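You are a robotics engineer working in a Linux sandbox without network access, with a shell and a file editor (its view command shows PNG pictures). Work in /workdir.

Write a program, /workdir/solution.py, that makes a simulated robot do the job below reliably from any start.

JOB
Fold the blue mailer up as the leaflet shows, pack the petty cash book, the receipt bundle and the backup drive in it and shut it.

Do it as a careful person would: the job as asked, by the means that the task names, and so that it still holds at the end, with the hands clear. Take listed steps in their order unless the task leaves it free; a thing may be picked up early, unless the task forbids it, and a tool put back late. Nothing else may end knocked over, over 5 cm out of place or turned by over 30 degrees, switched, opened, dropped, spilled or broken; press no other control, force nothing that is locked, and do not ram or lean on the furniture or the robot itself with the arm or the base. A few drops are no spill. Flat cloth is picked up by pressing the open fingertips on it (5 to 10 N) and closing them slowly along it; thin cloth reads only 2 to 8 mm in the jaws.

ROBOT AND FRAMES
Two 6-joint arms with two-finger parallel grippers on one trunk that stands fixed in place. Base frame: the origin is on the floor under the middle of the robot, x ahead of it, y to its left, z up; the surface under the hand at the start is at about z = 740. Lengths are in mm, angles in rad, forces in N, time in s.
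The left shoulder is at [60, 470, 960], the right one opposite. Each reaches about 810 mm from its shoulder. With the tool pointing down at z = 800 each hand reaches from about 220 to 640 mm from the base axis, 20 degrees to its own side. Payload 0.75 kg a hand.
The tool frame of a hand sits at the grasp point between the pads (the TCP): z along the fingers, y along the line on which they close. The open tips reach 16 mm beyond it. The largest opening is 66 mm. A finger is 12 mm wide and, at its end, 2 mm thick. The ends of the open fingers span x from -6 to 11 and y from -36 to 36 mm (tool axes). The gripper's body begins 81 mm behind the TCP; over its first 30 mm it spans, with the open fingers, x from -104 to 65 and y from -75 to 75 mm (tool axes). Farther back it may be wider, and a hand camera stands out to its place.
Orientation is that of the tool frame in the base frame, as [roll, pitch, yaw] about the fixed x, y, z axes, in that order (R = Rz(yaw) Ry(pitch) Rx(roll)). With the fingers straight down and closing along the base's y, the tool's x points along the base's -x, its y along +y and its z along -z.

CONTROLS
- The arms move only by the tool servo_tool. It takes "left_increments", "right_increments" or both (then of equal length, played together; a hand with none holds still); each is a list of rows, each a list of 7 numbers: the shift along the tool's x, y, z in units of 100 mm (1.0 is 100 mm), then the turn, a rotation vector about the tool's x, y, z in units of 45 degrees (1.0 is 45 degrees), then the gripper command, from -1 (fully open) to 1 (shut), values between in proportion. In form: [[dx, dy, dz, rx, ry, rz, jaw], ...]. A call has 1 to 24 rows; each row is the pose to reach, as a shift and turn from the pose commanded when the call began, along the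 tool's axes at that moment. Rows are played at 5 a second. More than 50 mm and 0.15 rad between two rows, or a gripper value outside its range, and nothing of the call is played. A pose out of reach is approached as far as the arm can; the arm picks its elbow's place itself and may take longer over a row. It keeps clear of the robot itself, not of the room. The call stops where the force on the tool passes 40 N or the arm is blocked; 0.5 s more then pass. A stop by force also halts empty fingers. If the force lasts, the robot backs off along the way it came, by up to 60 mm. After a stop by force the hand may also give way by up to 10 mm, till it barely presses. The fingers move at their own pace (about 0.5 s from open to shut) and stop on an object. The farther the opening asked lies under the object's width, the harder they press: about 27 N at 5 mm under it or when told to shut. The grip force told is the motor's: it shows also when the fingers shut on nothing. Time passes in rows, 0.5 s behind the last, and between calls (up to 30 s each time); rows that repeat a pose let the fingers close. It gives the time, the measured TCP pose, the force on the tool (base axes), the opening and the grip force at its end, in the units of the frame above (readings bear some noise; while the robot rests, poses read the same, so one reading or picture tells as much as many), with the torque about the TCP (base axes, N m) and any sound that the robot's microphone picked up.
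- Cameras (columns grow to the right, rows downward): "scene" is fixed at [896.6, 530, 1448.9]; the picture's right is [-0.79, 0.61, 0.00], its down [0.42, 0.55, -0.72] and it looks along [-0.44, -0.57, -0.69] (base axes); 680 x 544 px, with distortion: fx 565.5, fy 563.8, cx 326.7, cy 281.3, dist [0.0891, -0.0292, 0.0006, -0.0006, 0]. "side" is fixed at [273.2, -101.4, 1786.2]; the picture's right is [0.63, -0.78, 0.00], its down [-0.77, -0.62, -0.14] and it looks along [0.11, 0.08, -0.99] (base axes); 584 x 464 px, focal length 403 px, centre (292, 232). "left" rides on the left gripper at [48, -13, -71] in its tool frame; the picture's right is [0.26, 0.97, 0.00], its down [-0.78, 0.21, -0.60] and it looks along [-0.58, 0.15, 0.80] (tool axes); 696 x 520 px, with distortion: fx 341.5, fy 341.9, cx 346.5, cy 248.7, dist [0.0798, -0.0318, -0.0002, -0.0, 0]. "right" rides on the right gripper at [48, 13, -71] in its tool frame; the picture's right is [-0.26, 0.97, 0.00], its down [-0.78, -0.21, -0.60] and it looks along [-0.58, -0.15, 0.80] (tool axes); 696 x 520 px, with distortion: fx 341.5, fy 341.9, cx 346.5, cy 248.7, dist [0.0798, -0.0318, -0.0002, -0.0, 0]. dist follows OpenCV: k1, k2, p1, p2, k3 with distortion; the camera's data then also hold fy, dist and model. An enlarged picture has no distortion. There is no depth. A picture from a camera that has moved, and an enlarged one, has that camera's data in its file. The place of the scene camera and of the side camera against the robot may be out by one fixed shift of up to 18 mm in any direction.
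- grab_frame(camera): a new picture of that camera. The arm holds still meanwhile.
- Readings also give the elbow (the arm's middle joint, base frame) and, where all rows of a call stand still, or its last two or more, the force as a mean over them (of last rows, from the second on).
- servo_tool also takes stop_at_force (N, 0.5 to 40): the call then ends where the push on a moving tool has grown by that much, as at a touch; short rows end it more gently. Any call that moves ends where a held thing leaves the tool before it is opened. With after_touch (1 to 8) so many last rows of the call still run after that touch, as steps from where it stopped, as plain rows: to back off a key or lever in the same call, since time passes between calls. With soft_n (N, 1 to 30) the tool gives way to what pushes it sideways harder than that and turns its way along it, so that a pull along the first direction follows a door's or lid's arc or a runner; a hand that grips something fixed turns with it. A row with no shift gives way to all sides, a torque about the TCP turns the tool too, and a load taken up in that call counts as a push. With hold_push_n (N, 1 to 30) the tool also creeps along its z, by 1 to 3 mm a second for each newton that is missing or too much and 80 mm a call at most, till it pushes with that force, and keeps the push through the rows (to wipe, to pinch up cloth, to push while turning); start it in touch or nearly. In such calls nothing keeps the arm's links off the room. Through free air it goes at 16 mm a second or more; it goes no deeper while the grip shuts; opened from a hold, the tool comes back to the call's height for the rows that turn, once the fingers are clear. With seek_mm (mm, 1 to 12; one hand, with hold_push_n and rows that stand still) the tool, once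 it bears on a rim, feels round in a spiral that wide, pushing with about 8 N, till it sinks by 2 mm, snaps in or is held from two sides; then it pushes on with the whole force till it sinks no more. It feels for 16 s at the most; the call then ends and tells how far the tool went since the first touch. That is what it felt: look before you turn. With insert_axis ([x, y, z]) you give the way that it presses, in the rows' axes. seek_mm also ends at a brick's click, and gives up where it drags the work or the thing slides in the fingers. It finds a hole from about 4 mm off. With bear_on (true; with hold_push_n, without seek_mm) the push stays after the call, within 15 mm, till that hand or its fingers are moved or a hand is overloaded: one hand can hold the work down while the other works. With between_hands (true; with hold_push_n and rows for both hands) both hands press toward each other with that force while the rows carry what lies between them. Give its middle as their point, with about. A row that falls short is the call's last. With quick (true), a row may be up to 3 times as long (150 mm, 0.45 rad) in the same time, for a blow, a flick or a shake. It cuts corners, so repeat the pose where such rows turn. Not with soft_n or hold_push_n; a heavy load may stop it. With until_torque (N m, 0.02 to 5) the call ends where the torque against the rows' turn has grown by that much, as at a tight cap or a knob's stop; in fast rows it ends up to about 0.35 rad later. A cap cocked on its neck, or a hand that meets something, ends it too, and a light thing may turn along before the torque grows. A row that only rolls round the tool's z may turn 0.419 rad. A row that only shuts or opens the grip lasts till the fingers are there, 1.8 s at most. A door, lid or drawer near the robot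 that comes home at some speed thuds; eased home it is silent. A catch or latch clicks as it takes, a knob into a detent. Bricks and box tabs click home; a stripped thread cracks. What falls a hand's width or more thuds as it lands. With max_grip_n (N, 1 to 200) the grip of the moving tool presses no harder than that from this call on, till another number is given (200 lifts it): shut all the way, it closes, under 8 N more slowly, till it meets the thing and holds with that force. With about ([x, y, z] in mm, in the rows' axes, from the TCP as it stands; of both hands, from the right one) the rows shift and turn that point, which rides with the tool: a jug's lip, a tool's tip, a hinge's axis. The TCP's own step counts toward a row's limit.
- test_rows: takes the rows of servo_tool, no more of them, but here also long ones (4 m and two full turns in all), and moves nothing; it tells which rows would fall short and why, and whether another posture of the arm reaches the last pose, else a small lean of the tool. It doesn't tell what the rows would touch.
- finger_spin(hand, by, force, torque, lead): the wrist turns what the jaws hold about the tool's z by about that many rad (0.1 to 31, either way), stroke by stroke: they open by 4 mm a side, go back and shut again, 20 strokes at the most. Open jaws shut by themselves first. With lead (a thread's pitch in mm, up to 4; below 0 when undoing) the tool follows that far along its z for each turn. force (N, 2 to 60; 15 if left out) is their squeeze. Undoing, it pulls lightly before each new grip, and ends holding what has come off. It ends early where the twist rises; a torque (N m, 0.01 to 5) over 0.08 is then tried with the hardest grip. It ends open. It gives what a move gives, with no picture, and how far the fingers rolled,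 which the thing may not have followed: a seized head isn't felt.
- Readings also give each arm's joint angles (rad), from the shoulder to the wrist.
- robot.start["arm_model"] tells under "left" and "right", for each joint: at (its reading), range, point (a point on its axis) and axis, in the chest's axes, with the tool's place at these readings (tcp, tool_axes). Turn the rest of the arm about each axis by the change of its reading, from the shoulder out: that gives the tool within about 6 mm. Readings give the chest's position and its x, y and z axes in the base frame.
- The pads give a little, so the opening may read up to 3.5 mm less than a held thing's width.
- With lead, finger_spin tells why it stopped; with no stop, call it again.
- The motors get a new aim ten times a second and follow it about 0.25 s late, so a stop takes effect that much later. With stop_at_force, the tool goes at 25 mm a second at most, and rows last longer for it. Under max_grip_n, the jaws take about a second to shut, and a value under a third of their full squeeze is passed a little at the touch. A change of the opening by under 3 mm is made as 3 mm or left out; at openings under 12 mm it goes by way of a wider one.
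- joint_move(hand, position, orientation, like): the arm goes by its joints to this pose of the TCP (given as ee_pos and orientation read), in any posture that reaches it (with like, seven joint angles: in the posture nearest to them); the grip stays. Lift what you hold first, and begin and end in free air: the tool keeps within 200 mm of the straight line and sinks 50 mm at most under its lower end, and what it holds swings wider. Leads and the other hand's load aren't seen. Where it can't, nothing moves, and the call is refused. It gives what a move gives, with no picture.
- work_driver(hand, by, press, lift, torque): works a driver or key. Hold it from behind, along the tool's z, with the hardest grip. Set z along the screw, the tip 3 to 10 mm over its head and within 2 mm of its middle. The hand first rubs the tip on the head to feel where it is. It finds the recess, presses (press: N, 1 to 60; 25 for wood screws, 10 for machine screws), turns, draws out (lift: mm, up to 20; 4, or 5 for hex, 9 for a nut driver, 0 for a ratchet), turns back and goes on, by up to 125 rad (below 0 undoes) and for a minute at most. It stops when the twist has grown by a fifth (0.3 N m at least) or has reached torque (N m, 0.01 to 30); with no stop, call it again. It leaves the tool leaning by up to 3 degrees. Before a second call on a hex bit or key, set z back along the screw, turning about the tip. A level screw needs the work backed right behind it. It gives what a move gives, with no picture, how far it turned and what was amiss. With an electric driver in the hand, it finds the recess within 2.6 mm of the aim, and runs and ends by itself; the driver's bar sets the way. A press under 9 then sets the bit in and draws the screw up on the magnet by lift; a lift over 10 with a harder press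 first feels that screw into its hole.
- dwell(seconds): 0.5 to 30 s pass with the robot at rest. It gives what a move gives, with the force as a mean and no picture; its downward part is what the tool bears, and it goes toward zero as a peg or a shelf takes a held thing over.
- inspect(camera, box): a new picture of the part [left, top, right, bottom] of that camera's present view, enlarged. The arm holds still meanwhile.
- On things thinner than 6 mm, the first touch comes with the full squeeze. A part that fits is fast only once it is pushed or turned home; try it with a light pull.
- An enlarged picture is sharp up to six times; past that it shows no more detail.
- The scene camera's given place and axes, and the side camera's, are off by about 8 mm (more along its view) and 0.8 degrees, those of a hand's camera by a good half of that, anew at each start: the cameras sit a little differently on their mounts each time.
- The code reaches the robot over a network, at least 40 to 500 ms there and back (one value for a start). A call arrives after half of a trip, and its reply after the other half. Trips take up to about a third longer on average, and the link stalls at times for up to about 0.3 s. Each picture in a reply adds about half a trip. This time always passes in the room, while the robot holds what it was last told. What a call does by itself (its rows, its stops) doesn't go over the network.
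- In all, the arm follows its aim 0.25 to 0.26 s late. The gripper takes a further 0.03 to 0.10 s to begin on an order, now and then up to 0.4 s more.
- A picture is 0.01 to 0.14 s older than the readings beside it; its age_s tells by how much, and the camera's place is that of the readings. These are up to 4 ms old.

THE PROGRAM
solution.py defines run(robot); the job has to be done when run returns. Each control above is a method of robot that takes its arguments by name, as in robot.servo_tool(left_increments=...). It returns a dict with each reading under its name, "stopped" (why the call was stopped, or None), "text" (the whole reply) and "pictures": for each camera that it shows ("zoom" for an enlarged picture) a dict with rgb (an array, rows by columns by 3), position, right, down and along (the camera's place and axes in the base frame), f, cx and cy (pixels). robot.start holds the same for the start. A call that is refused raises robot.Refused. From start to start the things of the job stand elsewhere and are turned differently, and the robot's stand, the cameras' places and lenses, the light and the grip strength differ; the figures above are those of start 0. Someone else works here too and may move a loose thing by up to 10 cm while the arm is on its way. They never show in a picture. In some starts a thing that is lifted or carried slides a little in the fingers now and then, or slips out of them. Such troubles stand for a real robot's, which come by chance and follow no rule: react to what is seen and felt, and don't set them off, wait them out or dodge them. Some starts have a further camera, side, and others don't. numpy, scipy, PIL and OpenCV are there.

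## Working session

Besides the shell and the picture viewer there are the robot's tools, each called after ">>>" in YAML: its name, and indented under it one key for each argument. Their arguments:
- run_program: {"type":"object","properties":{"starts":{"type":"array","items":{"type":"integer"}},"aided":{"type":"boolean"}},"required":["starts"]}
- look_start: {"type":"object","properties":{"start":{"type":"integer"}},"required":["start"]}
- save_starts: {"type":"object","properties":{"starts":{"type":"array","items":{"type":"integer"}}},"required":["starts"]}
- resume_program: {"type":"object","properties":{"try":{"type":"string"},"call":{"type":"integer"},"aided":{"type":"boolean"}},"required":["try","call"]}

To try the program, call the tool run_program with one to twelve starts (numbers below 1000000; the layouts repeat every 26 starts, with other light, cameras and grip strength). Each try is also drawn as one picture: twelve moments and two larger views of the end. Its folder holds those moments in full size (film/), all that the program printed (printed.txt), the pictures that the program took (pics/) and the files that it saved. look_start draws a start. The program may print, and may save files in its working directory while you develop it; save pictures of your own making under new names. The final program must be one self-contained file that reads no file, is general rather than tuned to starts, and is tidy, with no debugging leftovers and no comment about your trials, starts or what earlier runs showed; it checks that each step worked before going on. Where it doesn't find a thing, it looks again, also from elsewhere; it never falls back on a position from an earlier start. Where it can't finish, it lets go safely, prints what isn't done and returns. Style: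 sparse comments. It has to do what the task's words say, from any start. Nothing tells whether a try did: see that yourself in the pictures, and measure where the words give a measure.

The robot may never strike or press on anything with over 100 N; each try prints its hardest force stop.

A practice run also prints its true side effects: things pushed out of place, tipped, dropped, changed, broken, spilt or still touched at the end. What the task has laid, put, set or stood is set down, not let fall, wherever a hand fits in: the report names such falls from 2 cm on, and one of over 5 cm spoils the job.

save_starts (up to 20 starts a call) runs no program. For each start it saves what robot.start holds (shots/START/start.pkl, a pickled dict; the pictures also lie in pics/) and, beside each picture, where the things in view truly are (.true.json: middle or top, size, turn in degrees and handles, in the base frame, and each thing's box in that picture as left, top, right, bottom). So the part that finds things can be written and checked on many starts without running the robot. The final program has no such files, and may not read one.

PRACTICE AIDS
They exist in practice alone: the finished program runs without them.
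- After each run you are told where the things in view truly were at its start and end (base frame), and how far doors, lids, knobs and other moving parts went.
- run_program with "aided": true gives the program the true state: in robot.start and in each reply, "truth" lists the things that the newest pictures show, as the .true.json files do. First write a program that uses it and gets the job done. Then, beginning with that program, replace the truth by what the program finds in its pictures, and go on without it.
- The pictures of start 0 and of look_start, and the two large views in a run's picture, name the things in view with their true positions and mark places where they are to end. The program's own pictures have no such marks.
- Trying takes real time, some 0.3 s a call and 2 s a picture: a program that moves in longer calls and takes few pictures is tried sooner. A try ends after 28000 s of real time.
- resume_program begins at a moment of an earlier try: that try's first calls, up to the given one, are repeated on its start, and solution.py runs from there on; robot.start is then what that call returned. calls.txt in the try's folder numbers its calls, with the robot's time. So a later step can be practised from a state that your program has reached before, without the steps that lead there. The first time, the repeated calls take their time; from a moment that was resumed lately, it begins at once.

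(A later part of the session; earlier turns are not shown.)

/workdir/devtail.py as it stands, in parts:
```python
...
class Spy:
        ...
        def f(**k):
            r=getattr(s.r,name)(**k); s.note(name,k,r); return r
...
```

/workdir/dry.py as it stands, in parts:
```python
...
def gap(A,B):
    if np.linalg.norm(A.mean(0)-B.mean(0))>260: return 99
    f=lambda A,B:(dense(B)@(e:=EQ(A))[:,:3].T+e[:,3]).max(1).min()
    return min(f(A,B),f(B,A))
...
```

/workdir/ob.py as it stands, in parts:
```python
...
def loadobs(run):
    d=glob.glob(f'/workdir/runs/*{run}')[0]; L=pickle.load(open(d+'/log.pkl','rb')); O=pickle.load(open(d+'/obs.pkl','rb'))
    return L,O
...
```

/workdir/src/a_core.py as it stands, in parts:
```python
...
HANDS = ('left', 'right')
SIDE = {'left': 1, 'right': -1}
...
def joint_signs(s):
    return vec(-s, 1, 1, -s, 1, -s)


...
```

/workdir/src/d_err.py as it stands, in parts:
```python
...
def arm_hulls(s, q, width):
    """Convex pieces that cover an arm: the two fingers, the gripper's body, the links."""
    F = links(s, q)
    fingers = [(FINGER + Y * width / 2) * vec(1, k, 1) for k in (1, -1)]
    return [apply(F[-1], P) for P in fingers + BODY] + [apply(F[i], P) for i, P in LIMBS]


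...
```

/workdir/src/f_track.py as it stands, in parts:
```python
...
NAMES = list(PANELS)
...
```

```bash
cd /workdir; awk '/== 8/,0' runs/053_start19/trace.txt | cut -c1-260; grep -H VISERR runs/053_*/trace.txt | cut -c1-250
```

```text
== 8 folding the wings
> turning the wings 0
996   wings [401 0 0.0]  |l p[ 74 137 157] m[2 0 2] F[-4  4  3] w2 |r p[  69 -138  154] m[ 0 -1 -1] F[-5 -3  0] w2 #81
1007   wings held [403 -2 0.7] wingL=93 wingR=92 |l p[ 33  95 159] m[ 2 -1  3] F[-3  7  2] w2 |r p[ 31 -97 155] m[ 0 -1 -1] F[-3 -7  0] w2 #82
1015 obs [403 -2 1.1] wingL=53 wingR=53 #83
MARK wings0 call 726
> folding the wings 157
1032   wings pinched [403 1 0.6] wingL=159 wingR=155 |l p[ 61  53 149] m[ 1  0 -1] F[-6  3  1] w23 |r p[ 62 -57 148] m[ 2 -4 -2] F[-6 -4  1] w21 #84
1040 obs [403 2 0.9] wingL=94 wingR=92 #85
MARK 8 call 740
== 9 shutting the lid
> folding the tuck flap 100
1054 obs [403 2 0.9]  #86
1061   tuck gripped [403 2 0.9]  |l p[ 67  47 243] m[-1 -3 -3] F[0 2 5] w2 #87
1073   tuck held [403 2 1.0] tuck=98 |l p[ 23  46 195] m[-2 -4  1] F[-2  2  3] w2 |r p[   4 -107   76] m[ 3 -2  0] F[ 0 -1 14] w64 #88
1082 obs [403 2 0.9] tuck=57 #89
MARK tuck call 772
> shutting the lid 12
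1099   tuck over [404 2 0.7] lid=57 tuck=108 |l p[-29   1 114] m[-3 -4  1] F[-1 -8  5] w50 |r p[   4 -108   76] m[ 3 -2  0] F[ 1 -2  9] w64 ^row 1 (left hand): the held thing left the tool; the comman #90
1103   tuck in [404 2 0.6] lid=65 |l p[-31   0  99] m[ 0 -5 14] F[-3 -1  4] w57 |r p[   5 -108   76] m[ 3 -2  0] F[1 0 8] w64 #91
1111   down [404 2 0.6] lid=82 tuck=63 |l p[-64   1  85] m[ 3 -4 15] F[1 0 3] w64 |r p[   4 -108   76] m[ 3 -2  0] F[1 0 7] w64 #92
1119   pressed [404 2 0.5] lid=87 tuck=52 |l p[-65   2  77] m[ 1 -3  7] F[ 3 -4 10] w65 #93
1126 obs [404 2 0.5] lid=55 #94 e.front-7 e.wingL+7
> shutting the lid 16
1136   tuck over [413 4 -2.8] lid=60 tuck=98 |l p[-25   5 115] m[1 0 2] F[-5  2  2] w50 |r p[   4 -109   76] m[ 3 -2  0] F[ 0 -1  5] w64 #95
1141   tuck in [414 4 -3.1] lid=76 tuck=86 |l p[-33   6  85] m[-3  0 -1] F[-3  2  3] w60 |r p[   4 -109   75] m[ 3 -2 -1] F[-1 -1  6] w64 #96
1148   down [414 4 -3.1] lid=87 tuck=50 |l p[-64   6  78] m[3 1 8] F[ 0  4 11] w65 |r p[   5 -109   75] m[ 3 -2 -1] F[ 0 -1  6] w64 #97
1156   pressed [414 4 -3.1] tuck=34 |l p[-64   6  76] m[2 1 6] F[ 4 -3 24] w66 #98
1162 obs [414 4 -3.1] lid=56 tuck=51 #99 e.front-10 e.wingR-13 VISERR 
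> shutting the lid 20
1173   tuck over [421 5 -6.3] lid=61 tuck=100 |l p[-28   4 113] m[-2 -1  0] F[-8  8  3] w50 |r p[   0 -111   75] m[ 3 -2 -1] F[-1 -1  6] w64 #100
1177   tuck in [425 5 -6.0] lid=71 tuck=94 |l p[-32   3  89] m[-2 -3  4] F[-3  0  6] w60 |r p[   0 -111   75] m[ 3 -2 -1] F[0 0 6] w64 #101
1185   down [425 5 -6.0] lid=87 tuck=53 |l p[-64   5  78] m[2 0 8] F[ 0  2 10] w66 |r p[  -1 -111   75] m[ 3 -2 -1] F[-1 -1  6] w64 #102
1193   pressed [425 5 -6.0] tuck=34 |l p[-65   6  76] m[2 1 6] F[ 2 -2 23] w66 #103
1199 obs [425 5 -5.9] lid=56 tuck=51 #104 e.front-4 e.wingR-13 VISERR 
> shutting the lid 20
1210   tuck over [433 5 -9.2] lid=65 tuck=95 |l p[-29   4 112] m[-2 -1 -1] F[-4  1  2] w51 |r p[  -6 -113   75] m[ 3 -2 -1] F[1 0 7] w64 #105
1214   tuck in [437 5 -10.3] lid=77 tuck=86 |l p[-33   5  87] m[-2  0  1] F[-3  2  5] w58 |r p[  -6 -113   75] m[ 3 -2 -1] F[ 0 -1  8] w64 #106
1222   down [437 5 -10.3] lid=87 tuck=52 |l p[-64   6  78] m[3 0 8] F[-2  5  9] w64 |r p[  -6 -113   75] m[ 3 -2 -1] F[ 0 -1  6] w64 #107
1230   pressed [437 5 -10.3] tuck=30 |l p[-64   6  75] m[3 0 5] F[ 3 -3 29] w65 #108
1236 obs [437 5 -10.4] lid=56 tuck=48 #109 e.front-4 e.wingR-13 VISERR 
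FAIL shutting the lid t=1236 Failed shutting the lid did not succeed close:1802 see_to:1898 see_to:1167
1236   failed [437 5 -10.4]  |l p[-112  190  288] m[ 1 -2  1] F[ 5 -3  0] w65 |r p[  -8 -115   75] m[ 3 -2 -1] F[ 0 -1  7] w64 #110
runs/053_start19/trace.txt:1162 obs [414 4 -3.1] lid=56 tuck=51 #99 e.front-10 e.wingR-13 VISERR 
runs/053_start19/trace.txt:1199 obs [425 5 -5.9] lid=56 tuck=51 #104 e.front-4 e.wingR-13 VISERR 
runs/053_start19/trace.txt:1236 obs [437 5 -10.4] lid=56 tuck=48 #109 e.front-4 e.wingR-13 VISERR 
runs/053_start38/trace.txt:828 obs [402 -2 -0.8]  #71 e.earFL-12 VISERR 
runs/053_start40/trace.txt:VISERR backup drive
runs/053_start44/trace.txt:375 obs [410 -2 -1.4] front=90 earFR=-26 #25 e.outerR-6 e.innerR+12 VISERR 
```

```bash
cd /workdir; cat ob.py; ls runs/053_start44; grep -h -B4 -A3 TROUBLE runs/053_start60/trace.txt runs/053_start40/trace.txt | cut -c1-230
```

```text
from dev import *
def loadobs(run):
    d=glob.glob(f'/workdir/runs/*{run}')[0]; L=pickle.load(open(d+'/log.pkl','rb')); O=pickle.load(open(d+'/obs.pkl','rb'))
    return L,O
def pics(L,o):
    out=[]
    for l in L[o['calls'][0]:o['calls'][1]]:
        for c,p in l[3].items(): out.append((l[1]['camera'],{**p,'rgb':cv2.imdecode(p['rgb'],1)},l[2]))
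    return out
if __name__=='__main__':
    L,O=loadobs(sys.argv[1])
    if len(sys.argv)==2:
        print(' | '.join(f"{i} {o['tag'].strip()}" for i,o in enumerate(O))); sys.exit()
    cams=sys.argv[3].split(',') if len(sys.argv)>3 else ['scene','side','left','right']; rows=[]; w=int(sys.argv[4]) if len(sys.argv)>4 else 480
    for i in sys.argv[2].split(','):
        o=O[int(i)]; r=[]
        for c,p,_ in pics(L,o):
            if c in cams:
                im=cv2.resize(p['rgb'][...,::-1],(w,w*3//4),interpolation=cv2.INTER_AREA); cv2.putText(im,f"{i} {o['tag'].strip()} {c}",(4,16),0,0.5,(0,255,255),1); r.append(im)
        while len(r)<len(cams): r.append(np.zeros_like(r[0]))
        rows.append(np.hstack(r))
    cv2.imwrite('tmp/ob.png',np.vstack(rows))
calls.txt
ck_0.pkl
ck_1.pkl
ck_2.pkl
ck_3.pkl
ck_cal.pkl
ck_front.pkl
ck_frontstart.pkl
ck_pose2.pkl
ck_priedL.pkl
ck_priedR.pkl
film
film.png
log.pkl
obs.pkl
pics
printed.txt
solution.py
trace.txt
908   roll [396 3 1.9] innerL=62 |l p[-22  99   9] m[ 0 -3  1] F[ 1 -3  4] w44 #67
913   pinched [397 2 1.8] topL=69 innerL=111 |l p[-21 105  11] m[ 1  0 -4] F[ 5 -9 -6] w8 #68
918   rocked [395 3 2.7] topL=79 innerL=101 |l p[-25 107  11] m[-3  0 -2] F[-4  4 10] w10 #69
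922   rocked [395 3 2.7]  |l p[-25 110  11] m[-3  0 -2] F[-2  0 11] w15 ~heard: click, click #70
TROUBLE rolling a side wall in stopped in row 1 (right hand): the force on the tool passed its limit at 40 N (the readings are from after the stop); the commanded pose is now the me attempt:1598 roll_side:1570 grip:619
926   trouble [396 1 2.4] innerL=98 |l p[-24 109  12] m[0 0 0] F[ 0 -1 -1] w31 |r p[-14 -54   3] m[0 0 0] F[2 2 0] w0 ^row 1 (right hand): the force on the tool passed its limit  #71
997 obs [396 1 2.4] wingL=-2 #72 pics8 e.earBL+8 e.innerL+6 e.earFL-7
MARK 4 call 647
--
784   top held [403 4 0.5] topL=100 innerL=43 |l p[-20 106  46] m[ 2 -5  7] F[-2  2  4] w37 #66
789   roll [403 4 0.5] innerL=59 |l p[-22  99  11] m[ 0 -3  4] F[ 1 -3  4] w45 #67
792   pinched [404 1 0.5] topL=69 innerL=111 |l p[-21 105  14] m[ 1  0 -1] F[  8 -11  -1] w8 #68
796   rocked [402 3 1.0] topL=80 innerL=101 |l p[-25 107  13] m[-3  0  0] F[-5  5 10] w10 ~heard: click, click #69
TROUBLE rolling a side wall in stopped in row 1 (right hand): the force on the tool passed its limit at 40 N (the readings are from after the stop); the commanded pose is now the me attempt:1598 roll_side:1570 grip:619
798   trouble [402 1 1.0]  |l p[-23 106  14] m[0 0 0] F[ 2 -3  0] w25 |r p[-16 -54   3] m[0 0 0] F[2 0 0] w0 ^row 1 (right hand): the force on the tool passed its limit  #70
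848 obs [402 1 1.1]  #71 pics7 e.earBL-5 e.innerL+6 e.earFL-5
MARK 4 call 586
--
MARK 6 call 636
== 7 packing the backup drive
> packing the backup drive 0
    took b[436 459  74]e[-1  3  0] z748 t0
TROUBLE packing the backup drive the backup drive is not where it was <lambda>:1678 put_in:1644 take:1882
938   trouble [397 -1 0.5]  |l p[ 16 485 115] m[0 1 0] F[ 8  0 -1] w64 |r p[ -45 -286  191] m[-1 -1  1] F[4 2 0] w64 #78
948 obs [397 -1 0.5]  #79 e.place[-2.8 -2.2 -0. ]
> packing the backup drive 1
948 items #80 pics3 b[445 457  74]e[8 1 0] z748 t0 
    took b[445 457  74]e[8 1 0] z748 t0
TROUBLE packing the backup drive the backup drive is not where it was <lambda>:1678 put_in:1644 take:1882
958   trouble [397 -1 0.5]  |l p[ 26 483 115] m[ 0 -1  0] F[8 0 0] w64 |r p[ -48 -286  187] m[-1 -2 -3] F[-2 -1  2] w64 #81
968 obs [397 -1 0.5]  #82
> packing the backup drive 2
968 items #83 pics3 b[445 457  74]e[8 1 0] z748 t0 
    took b[445 457  74]e[8 1 0] z748 t0
TROUBLE packing the backup drive the backup drive is not where it was <lambda>:1678 put_in:1644 take:1882
977   trouble [397 -1 0.5]  |l p[ 27 483 115] m[1 1 0] F[ 7  0 -1] w64 |r p[ -49 -285  188] m[-1  0 -2] F[-1 -1  3] w64 #84
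988 obs [397 -1 0.5]  #85 e.place[-2.8 -2.  -0. ]
> packing the backup drive 3
988 items #86 pics3 b[445 457  74]e[8 1 0] z748 t0 
    took b[445 457  74]e[8 1 0] z748 t0
TROUBLE packing the backup drive the backup drive is not where it was <lambda>:1678 put_in:1644 take:1882
997   trouble [397 -1 0.5]  |l p[ 26 483 115] m[0 0 0] F[ 7  1 -1] w64 |r p[ -48 -286  188] m[-2 -1 -2] F[-1  0  3] w64 #87
1007 obs [397 -1 0.5]  #88 e.place[-2.6 -1.6 -0. ]
> packing the backup drive 4
```

```bash
cd /workdir; sed -n 1,109p src/d_err.py; sed -n 150,172p src/e_rig.py
```

```text
# ---------------------------------------------------------------- the arms' shape and errors

MOUNT = {1: frame(rot(np.radians([-31.17, -23.97, 72.43])), (48.21, -12.69, -70.83)),
         -1: frame(rot(np.radians([-25.70, -33.37, 100.79])), (48.21, 12.69, -70.83))}
TIP = vec(3.3, 0, 16.3)


def block(xs, ys, zs):
    return np.array([(x, y, z) for x in xs for y in ys for z in zs], float)


FINGER = np.vstack([block((-2, 8.5), (0, 2), (16.3,)), block((-18.5, 16), (2.5, 20), (-20,)),
                    block((-28, 27), (3.5, 25), (-44,)), block((-22, 24), (3.5, 25), (-75,))])
BODY = [block((-22, 28), (-75, 75), (-97, -76)), block((-104, -55), (-23, 23), (-135, -88)),
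        block((-55, -20), (-15, 15), (-130, -98)), block((42, 65), (-23, 23), (-92, -70)),
        block((-30, 30), (-30, 30), (-140, -97))]
LIMBS = [(1, block((-25, 75), (-30, 30), (0, 325))), (2, block((-25, 205), (-28, 28), (-25, 25))),
         (3, block((0, 120), (-35, 35), (-25, 25))), (4, block((-20, 70), (-32, 32), (-22, 58)))]


def arm_hulls(s, q, width):
    """Convex pieces that cover an arm: the two fingers, the gripper's body, the links."""
    F = links(s, q)
    fingers = [(FINGER + Y * width / 2) * vec(1, k, 1) for k in (1, -1)]
    return [apply(F[-1], P) for P in fingers + BODY] + [apply(F[i], P) for i, P in LIMBS]


def hide(view, hulls, margin):
    mask = np.zeros(view.hidden.shape, np.uint8)
    for P in hulls:
        P = np.linspace(P[:, None], P[None], 7).reshape(-1, 3)
        P = P[apply(inv(view.pose), P)[:, 2] > 8]
        if len(P) > 2:
            cv2.fillConvexPoly(mask, cv2.convexHull(view.project(P).astype(np.int32)), 1)
    view.hidden = cv2.dilate(mask, np.ones((2 * margin + 1,) * 2, np.uint8)).astype(np.float32)


def camera_pose(s, q, error):
    """True pose of a hand's camera; `error` holds six joint offsets (degrees) and the mount's nudge."""
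    return links(s, q + np.radians(error[:6]))[-1] @ MOUNT[s] @ nudge(error[6:])


def colour_masks(rgb):
    red, blue = rgb[..., 0], rgb[..., 2]
    return (blue > 1.3 * red + 6) & (blue > 65) & (rgb[..., 1] > red), (blue < 1.2 * red) & (red > 80)


def search_blank(views):
    """Rough x, y and yaw of the flat blank, by laying its shape over what the pictures show of the table."""
    cell = 4.0
    xs, ys = np.arange(-150, 950, cell), np.arange(-700, 700, cell)
    grid = np.stack([*np.meshgrid(xs, ys, indexing='ij'), np.full((len(xs), len(ys)), TABLE + CARD)], -1)
    votes = np.zeros(grid.shape[:2], np.float32)
    for view in views:
        px = view.project(grid)
        blue, bare = colour_masks(sample(view.rgb, px))
        votes += (blue * 1.0 - bare) * view.shows(px) * (sample(view.hidden, px) < 0.5) * (grid[..., 0] > 195)
    span = np.arange(-88, 89) * cell
    local = np.stack(np.meshgrid(span, span, indexing='ij'), -1).reshape(-1, 2)
    shape = on_blank(local).reshape(len(span), -1).astype(np.float32)
    best = (-np.inf,)
    for yaw in range(-90, 91, 2):
        turned = cv2.warpAffine(shape, cv2.getRotationMatrix2D((88, 88), yaw, 1), shape.shape)
        score = cv2.matchTemplate(votes, turned, cv2.TM_CCORR)
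        i, j = np.unravel_index(score.argmax(), score.shape)
        best = max(best, (score[i, j] / shape.sum(), xs[i + 88], ys[j + 88], yaw))
    return vec(*best[1:]) if best[0] > 0.3 else None


def sight_blank(view, pose, rough):
    """The camera's pose in the blank's frame with the square root of its information, or None."""
    if rough:
        blue, bare = (cv2.GaussianBlur(m * (1 - view.hidden), (0, 0), 3) for m in colour_masks(view.rgb))
        within, beyond = apply(pose, RIM - 6 * RIM_NORMALS), apply(pose, RIM + 6 * RIM_NORMALS)

        def match(T):
            a, b = view.project(within, T), view.project(beyond, T)
            return np.sum(sample(blue, a) * sample(bare, b) * view.shows(a) * view.shows(b))
        swings = np.arange(-rough, rough + 0.1)
        view.pose = max((view.pose @ nudge(vec(0, 0, 0, a, b, c)) for a in swings for b in swings for c in swings[::2]),
                        key=match)
    for reach in (14, 10, 6, 3, 3):
        index, found, normals = rim_edges(view, pose, reach)
        if len(index) < 50:
            return None
        P, start = apply(pose, RIM[index] + Z * CARD / 2), view.pose
        fit = least_squares(lambda x: np.r_[np.sum((view.project(P, start @ nudge(x)) - found) * normals, 1), 0.02 * x],
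                            np.zeros(6), loss='cauchy', f_scale=max(0.5, reach / 5))
        view.pose = start @ nudge(fit.x)
    if np.percentile(np.abs(fit.fun[:-6]), 75) > 0.7:
        return None
    spread = np.linalg.inv(fit.jac.T @ fit.jac) * 0.8 ** 2 + np.diag(vec(0.6, 0.6, 0.6, 0.12, 0.12, 0.12) ** 2)
    return inv(pose) @ view.pose, np.linalg.cholesky(np.linalg.inv(spread)).T


def adjust(sightings, place):
    """Fits the blank's place and both arms' errors to the hand cameras' sightings of the blank."""
    usual = np.tile(vec(1, 1, 1, 2.5, 2.5, 2.5, 5, 5, 5, 0.5, 0.5, 0.5), 2)

    def misfits(x):
        out = []
        for s, q, seen, weight in sightings:
            D = inv(on_table(*x[:3]) @ seen) @ camera_pose(s, q, x[3:15] if s == 1 else x[15:])
            out.append(weight @ np.r_[D[:3, 3], np.degrees(rotvec(D[:3, :3]))])
        return np.r_[np.ravel(out), x[3:] / usual, (x[:3] - place) / 30]
    x = least_squares(misfits, np.r_[place, np.zeros(24)], loss='soft_l1', f_scale=2.0).x
    return x[:3], {'left': x[3:15], 'right': x[15:]}, np.linalg.norm(misfits(x)[:-27].reshape(-1, 6), axis=1)
        return q

    def drive(self, rows, **options):
        """Plays planned rows, with each motor led by its friction in the way it is to turn."""
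        paths = {}
        for h, path in rows.items():
            at, paths[h] = solve_arm(SIDE[h], self.goal[h], self.joints(h)), []
            for q, jaw in path:
                self.lean[h] = np.clip(self.lean[h] + (q - at) / 0.002, -1, 1)
                self.bias[h] = self.bias[h] * np.exp(-np.abs(q - at).max() / 0.3)
                paths[h].append((self.command(h, q), jaw))
                at = q
            self.goal[h] = links(SIDE[h], at)[-1]
        self.send(self.spread(paths), **options)

    def spread(self, paths):
        """Puts rows in between wherever a step is longer than the robot takes."""
        out, before = {h: [] for h in paths}, dict(self.aim)
        for row in zip(*paths.values()):
            steps = [inv(before[h]) @ T for h, (T, _) in zip(paths, row)]
            n = 1 + int(max(max(np.linalg.norm(D[:3, 3]) / 49, np.linalg.norm(rotvec(D[:3, :3])) / 0.145) for D in steps))
            for h, (T, jaw) in zip(paths, row):
                out[h] += [(blend(before[h], T, (i + 1) / n), jaw) for i in range(n)]
```

```bash
cd /workdir; cat > hh1.py <<'EOF'
from cl import *
from ob import loadobs
for d in sorted(glob.glob('runs/053_*')):
    L,O=loadobs(d[5:])
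    for i,o in enumerate(O):
        if o['tag']=='rocked' and O[i+1]['tag']!='rocked':
            r=L[o['calls'][1]-1][2]; nxt=L[o['calls'][1]:o['calls'][1]+3]
            def Q(r,h): return np.delete(r[h+'_joint angles'],2)*joint_signs(SIDE[h])+np.radians(o['error'][h][:6])
            out=[]
            for rr in (r,nxt[0][2]):
                A,B=[arm_hulls(SIDE[h],Q(rr,h),rr[h+'_gripper_width']) for h in HANDS]
                g={f'{na}-{nb}':gap(a,b) for na,a in zip(NAMES,A) for nb,b in zip(NAMES,B) if 'upper' not in(na,nb)}
                k=min(g,key=g.get); out.append(f'{k}={g[k]:.0f}')
            roller='left' if 'left_increments' in nxt[0][1] else 'right'; holder='right' if roller=='left' else 'left'
            print(d[9:],roller[0],out,'holderF',*[np.round(x[holder+'_force']).astype(int) for x in (r,nxt[0][2],nxt[1][2])],'w',*[round(x[roller+'_gripper_width']) for x in (r,nxt[0][2],nxt[1][2])],'STOP' if nxt[1][2]['stopped'] else '')
EOF
python3 hh1.py
```

```text
Traceback (most recent call last):
  File "/workdir/hh1.py", line 11, in <module>
    A,B=[arm_hulls(SIDE[h],Q(rr,h),rr[h+'_gripper_width']) for h in HANDS]
                           ~^^^^^^
  File "/workdir/hh1.py", line 8, in Q
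    def Q(r,h): return np.delete(r[h+'_joint angles'],2)*joint_signs(SIDE[h])+np.radians(o['error'][h][:6])
                                 ~^^^^^^^^^^^^^^^^^^^
KeyError: 'left_joint angles'
```

```bash
cd /workdir; sed -i "s/r=L\[o\['calls'\]\[1\]-1\]\[2\]/r=L[o['calls'][0]-1][2]/" hh1.py; python3 hh1.py
```

```text
start19 r ['rail-rail=15', 'rail-rail=15'] holderF [ 0  0 23] [-2  2 26] [ 0  1 24] w 10 10 26 
start19 l ['rail-rail=15', 'rail-rail=15'] holderF [-1  0 23] [ 0 -2 26] [ 0  0 23] w 10 10 27 
start29 r ['rail-rail=8', 'rail-rail=7'] holderF [-1  0 25] [-2  1 26] [-1  1 25] w 15 15 31 
start29 l ['rail-rail=13', 'rail-rail=12'] holderF [ 2  1 21] [ 0 -2 26] [ 1  0 22] w 10 10 26 
start30 r ['rail-rail=9', 'rail-rail=7'] holderF [ 1  0 22] [-2  2 29] [ 0  0 23] w 15 15 31 
start30 l ['rail-rail=5', 'rail-rail=4'] holderF [ 2  1 24] [ 0 -2 29] [ 0 -1 26] w 14 14 31 
start37 r ['rail-rail=14', 'rail-rail=14'] holderF [ 1 -1 24] [ 0  2 27] [ 1  0 24] w 10 10 26 
start37 l ['rail-rail=15', 'rail-rail=15'] holderF [ 1  2 23] [-1 -2 26] [ 1  0 24] w 9 10 26 
start38 r ['rail-rail=15', 'rail-rail=15'] holderF [ 0  0 23] [-1  2 26] [ 2  0 24] w 10 10 26 
start38 l ['rail-rail=14', 'rail-rail=14'] holderF [ 1  1 23] [ 0 -2 25] [ 1  1 23] w 10 10 26 
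start40 r ['rail-rail=7', 'rail-rail=6'] holderF [ 1 -2 24] [-1  2 29] [ 0  0 24] w 15 15 31 
start40 l ['rail-rail=17', 'rail-rail=15'] holderF [ 0  1 24] [-1 -2 27] [2 0 0] w 10 10 25 STOP
start41 r ['rail-rail=7', 'rail-rail=5'] holderF [ 1 -1 22] [ 0  2 28] [ 1  0 24] w 15 15 31 
start41 l ['rail-rail=8', 'rail-rail=8'] holderF [ 0  2 23] [-1 -1 27] [ 0  0 22] w 14 14 30 
start42 r ['rail-rail=9', 'rail-rail=8'] holderF [ 0  2 24] [-1  2 27] [ 1  1 24] w 15 15 31 
start42 l ['rail-rail=14', 'rail-rail=14'] holderF [ 3  0 22] [-1 -2 25] [ 0  0 23] w 10 10 26 
start44 r ['rail-rail=8', 'rail-rail=7'] holderF [ 0 -2 25] [ 0  1 26] [0 1 0] w 14 15 30 STOP
start44 l ['rail-rail=11', 'rail-rail=10'] holderF [-1  0 24] [-2 -3 27] [ 0  0 24] w 7 8 24 
start44 l ['rail-rail=11', 'rail-rail=9'] holderF [-2 -1 22] [-3 -4 29] [-1 -2 24] w 7 7 23 
start44 l ['rail-rail=10', 'rail-rail=9'] holderF [-1 -1 23] [-1 -4 27] [-1  0 23] w 7 8 24 
start44 l ['rail-rail=11', 'rail-rail=9'] holderF [-1  0 24] [-3 -3 26] [-1 -2  0] w 7 7 24 STOP
start52 r ['rail-rail=9', 'rail-rail=7'] holderF [ 0 -1 23] [-1  3 29] [ 0  0 24] w 14 15 31 
start52 l ['rail-rail=9', 'rail-rail=8'] holderF [ 0  0 24] [-1 -2 27] [ 0  0 24] w 14 14 30 
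start60 r ['rail-rail=7', 'rail-rail=6'] holderF [ 0  0 24] [ 0  2 30] [ 1  0 26] w 15 15 31 
start60 l ['rail-rail=10', 'rail-rail=8'] holderF [ 1  0 23] [ 0  0 27] [2 2 0] w 15 15 31 STOP
start69 r ['rail-rail=6', 'rail-rail=5'] holderF [ 0 -1 24] [-2  0 29] [ 0  0 24] w 14 14 30 
start69 l ['rail-rail=15', 'rail-rail=15'] holderF [ 1  1 22] [ 1 -2 24] [ 0  0 22] w 10 10 26 
```

```bash
cd /workdir; python3 ob.py 053_start44 60,61,62 scene,left,right 520; python3 - <<'EOF'
from ob import *
L,O=loadobs('053_start44')
for i in (58,60,61,62,63,72,83):
    o=O[i]; f=lambda a:{k:round(a[k],1) for k in('outerL','topL','innerL','wingL','earFL','earBL')}
    print(i,o['tag'],'true',f(o['angles']),'found',f(o['found'][1]),[k for k in o['known'] if k[-1]=='L'])
EOF
```

```text
58 obs true {'outerL': np.float64(-0.8), 'topL': np.float64(0.9), 'innerL': np.float64(1.3), 'wingL': np.float64(-22.2), 'earFL': 85.8, 'earBL': 86.9} found {'outerL': np.float64(-0.8), 'topL': np.float64(0.9), 'innerL': np.float64(1.3), 'wingL': np.float64(-22.2), 'earFL': np.float64(86.0), 'earBL': np.float64(85.7)} ['earBL', 'earFL']
60 pried true {'outerL': -0.0, 'topL': 15.9, 'innerL': 45.0, 'wingL': np.float64(-22.2), 'earFL': 85.8, 'earBL': np.float64(85.7)} found {'outerL': np.float64(-0.8), 'topL': np.float64(0.9), 'innerL': np.float64(1.3), 'wingL': np.float64(-22.2), 'earFL': np.float64(86.0), 'earBL': np.float64(85.7)} ['outerL', 'topL', 'earFL', 'innerL']
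61 obs true {'outerL': np.float64(-1.6), 'topL': np.float64(19.9), 'innerL': np.float64(21.5), 'wingL': np.float64(-22.7), 'earFL': 85.8, 'earBL': 86.9} found {'outerL': np.float64(-1.6), 'topL': np.float64(19.9), 'innerL': np.float64(21.5), 'wingL': np.float64(-22.7), 'earFL': np.float64(85.5), 'earBL': np.float64(86.9)} ['earBL', 'earFL']
62 outer held true {'outerL': 1.2, 'topL': np.float64(19.9), 'innerL': np.float64(21.5), 'wingL': -22.6, 'earFL': 85.8, 'earBL': 86.9} found {'outerL': np.float64(-1.6), 'topL': np.float64(19.9), 'innerL': np.float64(21.5), 'wingL': np.float64(-22.7), 'earFL': np.float64(85.5), 'earBL': np.float64(86.9)} ['outerL', 'earBL', 'earFL', 'wingL']
63 outer free true {'outerL': 1.2, 'topL': 2.4, 'innerL': 35.4, 'wingL': np.float64(-22.7), 'earFL': 85.8, 'earBL': np.float64(86.9)} found {'outerL': np.float64(-1.6), 'topL': np.float64(19.9), 'innerL': np.float64(21.5), 'wingL': np.float64(-22.7), 'earFL': np.float64(85.5), 'earBL': np.float64(86.9)} ['outerL', 'topL', 'earFL', 'innerL']
72 obs true {'outerL': np.float64(-0.1), 'topL': np.float64(19.8), 'innerL': np.float64(20.6), 'wingL': np.float64(-23.1), 'earFL': 81.8, 'earBL': 86.9} found {'outerL': np.float64(-0.1), 'topL': np.float64(19.8), 'innerL': np.float64(20.6), 'wingL': np.float64(-23.1), 'earFL': np.float64(82.3), 'earBL': np.float64(86.6)} ['earBL', 'earFL']
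83 obs true {'outerL': np.float64(0.2), 'topL': np.float64(19.6), 'innerL': np.float64(20.7), 'wingL': np.float64(-23.2), 'earFL': 81.3, 'earBL': 86.9} found {'outerL': np.float64(0.2), 'topL': np.float64(19.6), 'innerL': np.float64(20.7), 'wingL': np.float64(-23.2), 'earFL': np.float64(81.9), 'earBL': np.float64(86.5)} ['earBL', 'earFL']
```

View /workdir/tmp/ob.png

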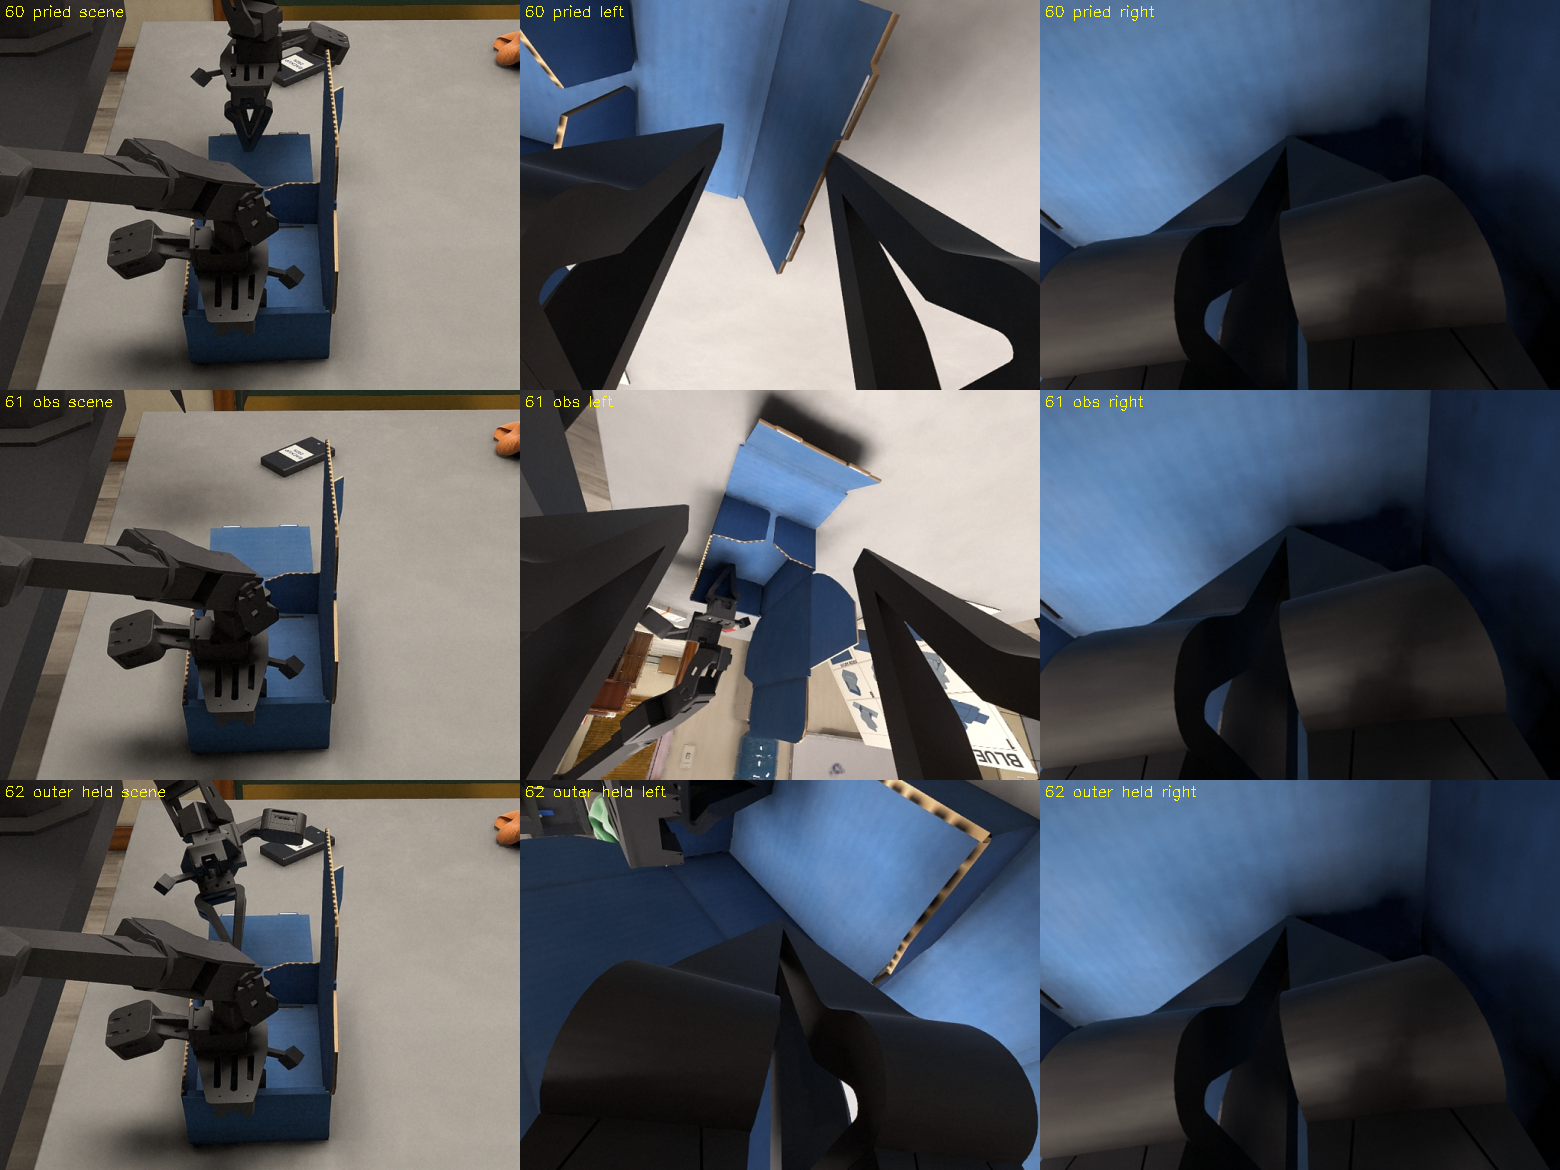

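```bash
cd /workdir; python3 - <<'EOF'
from ob import *
L,O=loadobs('053_start44')
for a,b in((61,62),(72,73)):
  for l in L[O[a]['calls'][1]:O[b]['calls'][0]]:
    t={x['name'][12:]:x.get('now') for x in l[2].get('truth',[]) if 'left' in x['name'] and 'wall' in x['name']}
    print(l[0],len(l[1].get('left_increments',[])),round(l[2]['time'],1),np.round(l[2]['left_ee_pos']),np.round(l[2]['left_force']),t)
EOF
grep -h -A2 " pried " runs/05[13]_*/trace.txt | grep -E "pried.*(top|inner)[LR]|obs.*(top|inner)" | cut -c1-100 | awk '{$1="";$3="";$4="";$5=""; print}' | cut -d'|' -f1 | sort | uniq -c | sort -k3 | head -70; cat sim2d.py | head -80
```

```text
servo_tool 13 833.5 [361. 264. 835.] [ 1. -2.  3.] {'left inner wall': 35.9, 'left wall top': 3.4, 'left outer wall': -0.0}
servo_tool 5 835.1 [362. 261. 774.] [-3.  1.  3.] {'left inner wall': 35.9, 'left wall top': 3.4, 'left outer wall': -0.0}
servo_tool 1 835.9 [361. 260. 775.] [ 4. -1. -7.] {'left inner wall': 35.9, 'left wall top': 3.4, 'left outer wall': -0.0}
servo_tool 24 841.5 [364. 160. 846.] [-0.  1. -4.] {'left inner wall': 37.7, 'left wall top': 2.4}
servo_tool 14 844.9 [366.  88. 849.] [-3.  4.  2.] {'left outer wall': 1.2}
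dwell 0 849.5 [367.  88. 850.] [-3.  4.  2.] {'left outer wall': 1.2}
servo_tool 13 914.6 [358. 264. 835.] [ 0. -0.  3.] {'left inner wall': 35.3, 'left wall top': 2.4, 'left outer wall': 1.9}
servo_tool 5 916.2 [357. 261. 776.] [-3.  2.  4.] {'left inner wall': 35.3, 'left wall top': 2.4, 'left outer wall': 1.9}
servo_tool 1 917.0 [358. 259. 779.] [-2.  1. -4.] {'left inner wall': 35.3, 'left wall top': 2.4, 'left outer wall': 1.9}
servo_tool 24 922.5 [362. 161. 844.] [-0.  1. -5.] {'left inner wall': 38.5, 'left wall top': 2.5}
servo_tool 14 925.9 [366.  87. 849.] [-4.  5.  2.] {'left outer wall': 1.6}
dwell 0 930.5 [366.  86. 849.] [-2.  2.  1.] {'left outer wall': 1.6}
      1  obs    #10 e.innerR+5
      1  obs    #18 e.innerR+5
      1  obs    #18 e.innerR+6
      1  obs    #18 e.innerR+7
      1  obs    #19 e.innerR+5
      1  obs    #20 e.innerR+5
      1  obs    #45 e.outerL-5 e.innerL+8
      1  obs    #48 e.innerL+5
      1  pried    innerL=3 
      1  pried    outerL=11 topL=18 innerL=48 
      1  pried    outerL=12 topL=17 innerL=47 
      1  pried    outerL=12 topL=38 innerL=18 
      1  pried    outerL=3 topL=16 innerL=40 
      1  pried    outerL=3 topL=24 innerL=30 
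      1  pried    outerL=3 topL=34 innerL=18 
      1  pried    outerL=4 topL=43 innerL=15 
      1  pried    outerL=6 topL=32 innerL=16 
      1  pried    topL=16 innerL=45 
      1  pried    topL=16 innerL=50 
      2  pried    topL=19 innerL=37 
      1  pried    topL=24 innerL=36 
      1  pried    topL=35 innerL=18 
      1  pried    topL=36 innerL=17 
      1  pried    topL=36 innerL=19 
      1  pried    topL=40 innerL=16 
      1  pried    topR=17 innerR=39 
      1  pried    topR=17 innerR=43 
      1  pried    topR=20 innerR=37 
      1  pried    topR=25 innerR=29 
      1  pried    topR=38 innerR=19 
      1  pried    wingR=1 outerR=3 topR=35 innerR=16 
      1  pried    wingR=1 outerR=4 topR=32 innerR=18 
      1  pried    wingR=1 outerR=4 topR=33 innerR=20 
      1  pried    wingR=1 topR=16 innerR=42 
      1  pried    wingR=1 topR=16 innerR=43 
      1  pried    wingR=1 topR=16 innerR=45 
      2  pried    wingR=1 topR=17 innerR=43 
      1  pried    wingR=1 topR=32 innerR=24 
      1  pried    wingR=1 topR=35 innerR=17 
      1  pried    wingR=1 topR=36 innerR=20 
      1  pried    wingR=1 topR=37 innerR=17 
      1  pried    wingR=1 topR=38 innerR=16 
      1  pried    wingR=1 topR=38 innerR=17 
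      1  pried    wingR=1 topR=38 innerR=18 
      1  pried    wingR=1 topR=39 innerR=16 
import numpy as np, cv2
from scipy.optimize import minimize
R2=lambda a:np.array([[np.cos(a),-np.sin(a)],[np.sin(a),np.cos(a)]])
def ccw(P):
    P=np.array(P,float); return P if cv2.contourArea(P.astype(np.float32),True)>0 else P[::-1]
def depth(poly,P):
    e=np.roll(poly,-1,0)-poly; n=np.c_[e[:,1],-e[:,0]]; n/=np.linalg.norm(n,axis=1)[:,None]
    d=P@n.T-(n*poly).sum(1); i=d.argmax(1); return -d[np.arange(len(P)),i],n[i]
class Chain:
    def __init__(s,origin,a0,lengths,k,q,mu,hi=None,static=()):
        s.o,s.a0,s.L,s.k,s.mu=np.array(origin,float),np.radians(a0),lengths,np.array(k)*1000.,mu
        s.q=np.radians(q); s.rest=s.q.copy(); s.hi=np.radians(hi if hi is not None else [999]*len(q)); s.static=[ccw(p) for p in static]; s.F=np.zeros(2)
    def rects(s,q):
        p,a,out=s.o,s.a0,[]
        for L,x in zip(s.L,q):
            a=a+x; R=R2(a); out.append(np.array([[0,-1.4],[L,-1.4],[L,1.4],[0,1.4]])@R.T+p); p=p+R[:,0]*L
        return out
    def contacts(s,q,polys):
        C=[]
        for i,r in enumerate(s.rects(q)):
            for j,P in enumerate(polys):
                d,n=depth(P,r)
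                C+=[(i,j,r[m],n[m],d[m]) for m in np.flatnonzero(d>-1.0)]
                d,n=depth(r,P)
                C+=[(i,j,P[m],-n[m],d[m]) for m in np.flatnonzero(d>-1.0)]
        return C
    def jac(s,q,i,p):
        J=np.zeros((2,len(q)))
        for m,r in enumerate(s.rects(q)[:i+1]):
            d=p-(r[0]+r[3])/2; J[:,m]=(-d[1],d[0])
        return J
    def step(s,old,new,dt):
        old,new=old+s.static,new+s.static; C=s.contacts(s.q,old); rows=[]
        for i,j,p,n,d in C:
            A=np.linalg.lstsq(np.c_[old[j],np.ones(len(old[j]))],new[j],rcond=None)[0]; v=np.r_[p,1]@A-p
            J=s.jac(s.q,i,p); t=np.array([-n[1],n[0]]); rows.append((d+n@v,-n@J,-t@v,t@J,s.mu if j<len(old)-len(s.static) else 0.4,n,t,j))
        x=np.zeros(len(s.q)); K=15.
        if rows: d0,Jn,t0,Jt,mu=[np.array([r[k] for r in rows]) for k in range(5)]
        else: d0=t0=mu=np.zeros(0); Jn=Jt=np.zeros((0,len(x)))
        N=K*np.maximum(np.array([c[4] for c in C]),0) if C else d0; damp=s.k*0.03/dt
        for it in range(6):
            def f(x):
                e=s.q+x-s.rest; d=np.maximum(d0+Jn@x,0); t=t0+Jt@x; r=np.sqrt(t*t+1e-4); h=np.maximum(s.q+x-s.hi,0)
                return (0.5*(s.k*e*e+damp*x*x+5e4*h*h).sum()+0.5*K*d@d+(mu*N*r).sum(), s.k*e+damp*x+5e4*h+K*d@Jn+(mu*N*t/r)@Jt)
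            x=minimize(f,x,jac=True,method='BFGS',options={'gtol':1e-2,'maxiter':40}).x; N=0.5*N+0.5*K*np.maximum(d0+Jn@x,0)
        x=x*min(1,0.03/(np.abs(x).max()+1e-9)); s.q=s.q+x; s.N=N.sum()
        th=np.radians(11); up=np.minimum(0.6*s.q,s.q-th*0.9); dn=s.q+th
        s.rest+=dt/2.5*(np.maximum(up-s.rest,0)-np.maximum(s.rest-dn,0))
def hand(tip,axis,gap,kind='y'):
    """tip = inner corner of the finger on the right of `axis`... both fingers and the rail"""
    z=np.array([np.cos(np.radians(axis)),np.sin(np.radians(axis))]); y=np.array([-z[1],z[0]]); c=np.array(tip)-y*gap/2
    T=lambda P:ccw([c+y*a+z*b for a,b in P]); g=gap/2
    if kind=='x': return [T([(-5.3,0),(5.3,0),(30,-60),(25,-91),(-25,-91),(-30,-60)])]
    F=[(g,0),(g+2,0),(g+20,-36),(g+22,-60),(g+22,-91),(g+3.5,-91),(g+2.5,-36)]
    return [T(F),T([(-a,b) for a,b in F]),T([(-75,-92),(75,-92),(75,-113),(-75,-113)])]
def play(ch,way,make,x0,speed=20,name='tmp/m.png',log=True):
    ims=[]; way=np.array(way,float)
    for a,b in zip(way,way[1:]):
        n=int(max(np.abs(b-a).max()*1.3/0.5,8)); dt=0.5/speed
        for i in range(n): ch.step(make(a+(b-a)*i/n),make(a+(b-a)*(i+1)/n),dt)
        if log: print(b,np.degrees(ch.q).round(),'rest',np.degrees(ch.rest).round(),'N',round(ch.N,1))
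        im=np.full((200,260,3),255,np.uint8); D=lambda P:np.c_[P[:,0]-x0,195-P[:,1]].round().astype(np.int32)
        for P in make(b)+ch.static: cv2.fillPoly(im,[D(P)],(90,90,90))
        for P in ch.rects(ch.q): cv2.fillPoly(im,[D(P)],(200,80,0))
        ims.append(im)
    while len(ims)%6: ims.append(im*0)
    cv2.imwrite(name,np.vstack([np.hstack(ims[i:i+6]) for i in range(0,len(ims),6)]))
```

```bash
cd /workdir; grep -H "\^row.*held thing" runs/05[013]_*/trace.txt | cut -c6-200 | sed 's/trace.txt//' ; python3 - <<'EOF'
from ob import *
L,O=loadobs('053_start19')
for l in L[O[89]['calls'][1]:O[93]['calls'][0]]:
    if l[0] in('grab_frame','inspect'): continue
    t={x['name'][12:]:x.get('now') for x in l[2].get('truth',[]) if x['name'][12:] in('lid','tuck flap')}
    inc=l[1].get('left_increments',[[0]*7])
    print(l[0],list(l[1]),len(inc),np.round(inc[-1],3),round(l[2]['time'],1),np.round(l[2]['left_ee_pos'],1),np.round(l[2]['left_force']),l[2]['left_gripper_width'],l[2]['left_finger_force'],np.round(l[2]['right_ee_pos'],1),np.round(l[2]['right_force']),t,l[2]['stopped'])
EOF
```

```text
050_start11/:904   pinched [396 5 5.5] topL=58 innerL=122 |l p[-23 106  14] m[-1  1 -1] F[ 6 -8 -5] w8 ^row 4 (left hand): the held thing left the tool; the comman #59
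053_start19/:1099   tuck over [404 2 0.7] lid=57 tuck=108 |l p[-29   1 114] m[-3 -4  1] F[-1 -8  5] w50 |r p[   4 -108   76] m[ 3 -2  0] F[ 1 -2  9] w64 ^row 1 (left hand): the held thin
servo_tool ['left_increments'] 12 [-1.95 -0.04  1.59  0.55 -0.02  0.72 -0.94] 1086.5 [ 472.1   22.3 1033.3] [-8.  6. -3.] 65.8 0.2 [ 425.4 -128.4  830.5] [-0. -0. 14.] {'tuck flap': 56.7, 'lid': 0.8} None
servo_tool ['left_increments'] 2 [ 0.2   0.03  0.23 -0.01 -0.01 -0.01 -0.94] 1087.7 [472.6  20.6 999.5] [ 4. -2.  2.] 65.8 0.1 [ 425.5 -128.4  830.5] [-0. -1. 14.] {'tuck flap': 56.7, 'lid': 0.8} None
servo_tool ['left_increments'] 24 [ 0.58 -0.8   0.72 -0.06  0.58 -0.02 -0.56] 1093.7 [386.2  13.8 921.2] [-4.  4.  3.] 51.4 0.0 [ 425.5 -128.5  830.4] [ 0. -1. 14.] {'tuck flap': 84.3, 'lid': 33.7} None
servo_tool ['left_increments'] 11 [ 0.09 -0.07  0.33 -0.3   0.17  0.01 -0.51] 1096.7 [372.2  11.8 873.9] [ 2. -6.  4.] 50.0 2.7 [ 425.5 -128.5  830.4] [-1. -1. 14.] {'tuck flap': 102.8, 'lid': 53.2} None
servo_tool ['left_increments'] 1 [ 0.1  -0.    0.24  0.01  0.05 -0.   -0.51] 1098.2 [374.   12.5 867.3] [ 1. -4.  5.] 50.0 3.3 [ 425.5 -128.4  830.8] [-0. -1.  3.] {'tuck flap': 107.1, 'lid': 56.8} stopped in row 1 (left hand): the held thing left the tool; the commanded pose is now the measured one
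servo_tool ['left_increments', 'right_increments'] 1 [ 0.07  0.09  0.03 -0.01  0.01 -0.01 -0.51] 1099.0 [374.7  12.7 866.8] [-1. -8.  5.] 50.0 2.9 [ 425.4 -128.5  830.6] [ 1. -2.  9.] {'tuck flap': 107.5, 'lid': 57.1} None
servo_tool ['left_increments'] 12 [ 0.04 -0.12  0.26 -0.14  0.01 -0.   -0.77] 1103.2 [373.8  15.3 849.9] [-3. -1.  4.] 57.0 1.3 [ 425.6 -128.6  830.4] [1. 0. 8.] {'tuck flap': 107.7, 'lid': 65.0} None
servo_tool ['left_increments'] 5 [-0.12  0.   -0.38  0.16 -0.07 -0.01 -1.  ] 1106.1 [363.8  13.  860.4] [ 0. -0. -2.] 65.1 2.4 [ 425.5 -128.5  830.5] [1. 1. 7.] {'tuck flap': 87.4, 'lid': 60.4} None
servo_tool ['left_increments'] 20 [ 0.08 -0.31  0.38  0.34  0.04 -0.01 -1.  ] 1110.8 [344.4   8.4 844.2] [1. 0. 3.] 64.0 0.1 [ 425.3 -128.5  830.5] [1. 0. 7.] {'tuck flap': 63.1, 'lid': 82.0} None
servo_tool ['left_increments'] 3 [ 0.09 -0.02  0.14  0.02  0.04 -0.01 -1.  ] 1113.2 [343.1   9.1 837.4] [ 3. -4.  8.] 64.4 0.7 [ 425.3 -128.5  830.5] [0. 1. 8.] {'tuck flap': 53.5, 'lid': 86.2} None
dwell ['seconds'] 1 [0 0 0 0 0 0 0] 1118.9 [342.8   9.1 836.4] [ 3. -4. 10.] 64.8 1.1 [ 425.2 -128.5  830.5] [-0. -0.  8.] {'tuck flap': 52.3, 'lid': 86.7} None
```

```bash
cd /workdir; awk '/packing the backup drive 4/,/== 8/' runs/053_start40/trace.txt | cut -c1-200; python3 - <<'EOF'
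from ob import *
L,O=loadobs('053_start40')
ims=[]
for l in L[O[77]['calls'][1]:O[78]['calls'][0]]:
    if l[3]:
        p=list(l[3].values())[0]; ims.append(cv2.resize(cv2.imdecode(p['rgb'],1)[...,::-1],(520,390)))
print(len(ims))
for l in L[O[89]['calls'][0]:O[89]['calls'][1]]:
    if l[3]:
        p=list(l[3].values())[0]; ims.append(cv2.resize(cv2.imdecode(p['rgb'],1)[...,::-1],(520,390)))
print(len(ims))
ims=ims[:9]
while len(ims)%3: ims.append(ims[0]*0)
cv2.imwrite('tmp/ob.png',np.vstack([np.hstack(ims[i:i+3]) for i in range(0,len(ims),3)]))
EOF
```

```text
> packing the backup drive 4
1007 items #89 pics3 b[445 457  74]e[8 1 0] z748 t0 
1023   gripped [397 -1 0.4]  |l p[ 42 467   3] m[-1  0 -1] F[ 1  0 10] w54 #90
    took b[439 461  76]e[2 5 0] z773 t0
1032   set [397 -1 0.3]  |l p[-8 12 36] m[1 0 1] F[-7  9  2] w54 #91
1038 obs [397 -1 0.5]  #92 e.place[-2.5 -2.   0. ]
MARK 7 call 769
== 8 folding the wings
4
7
```

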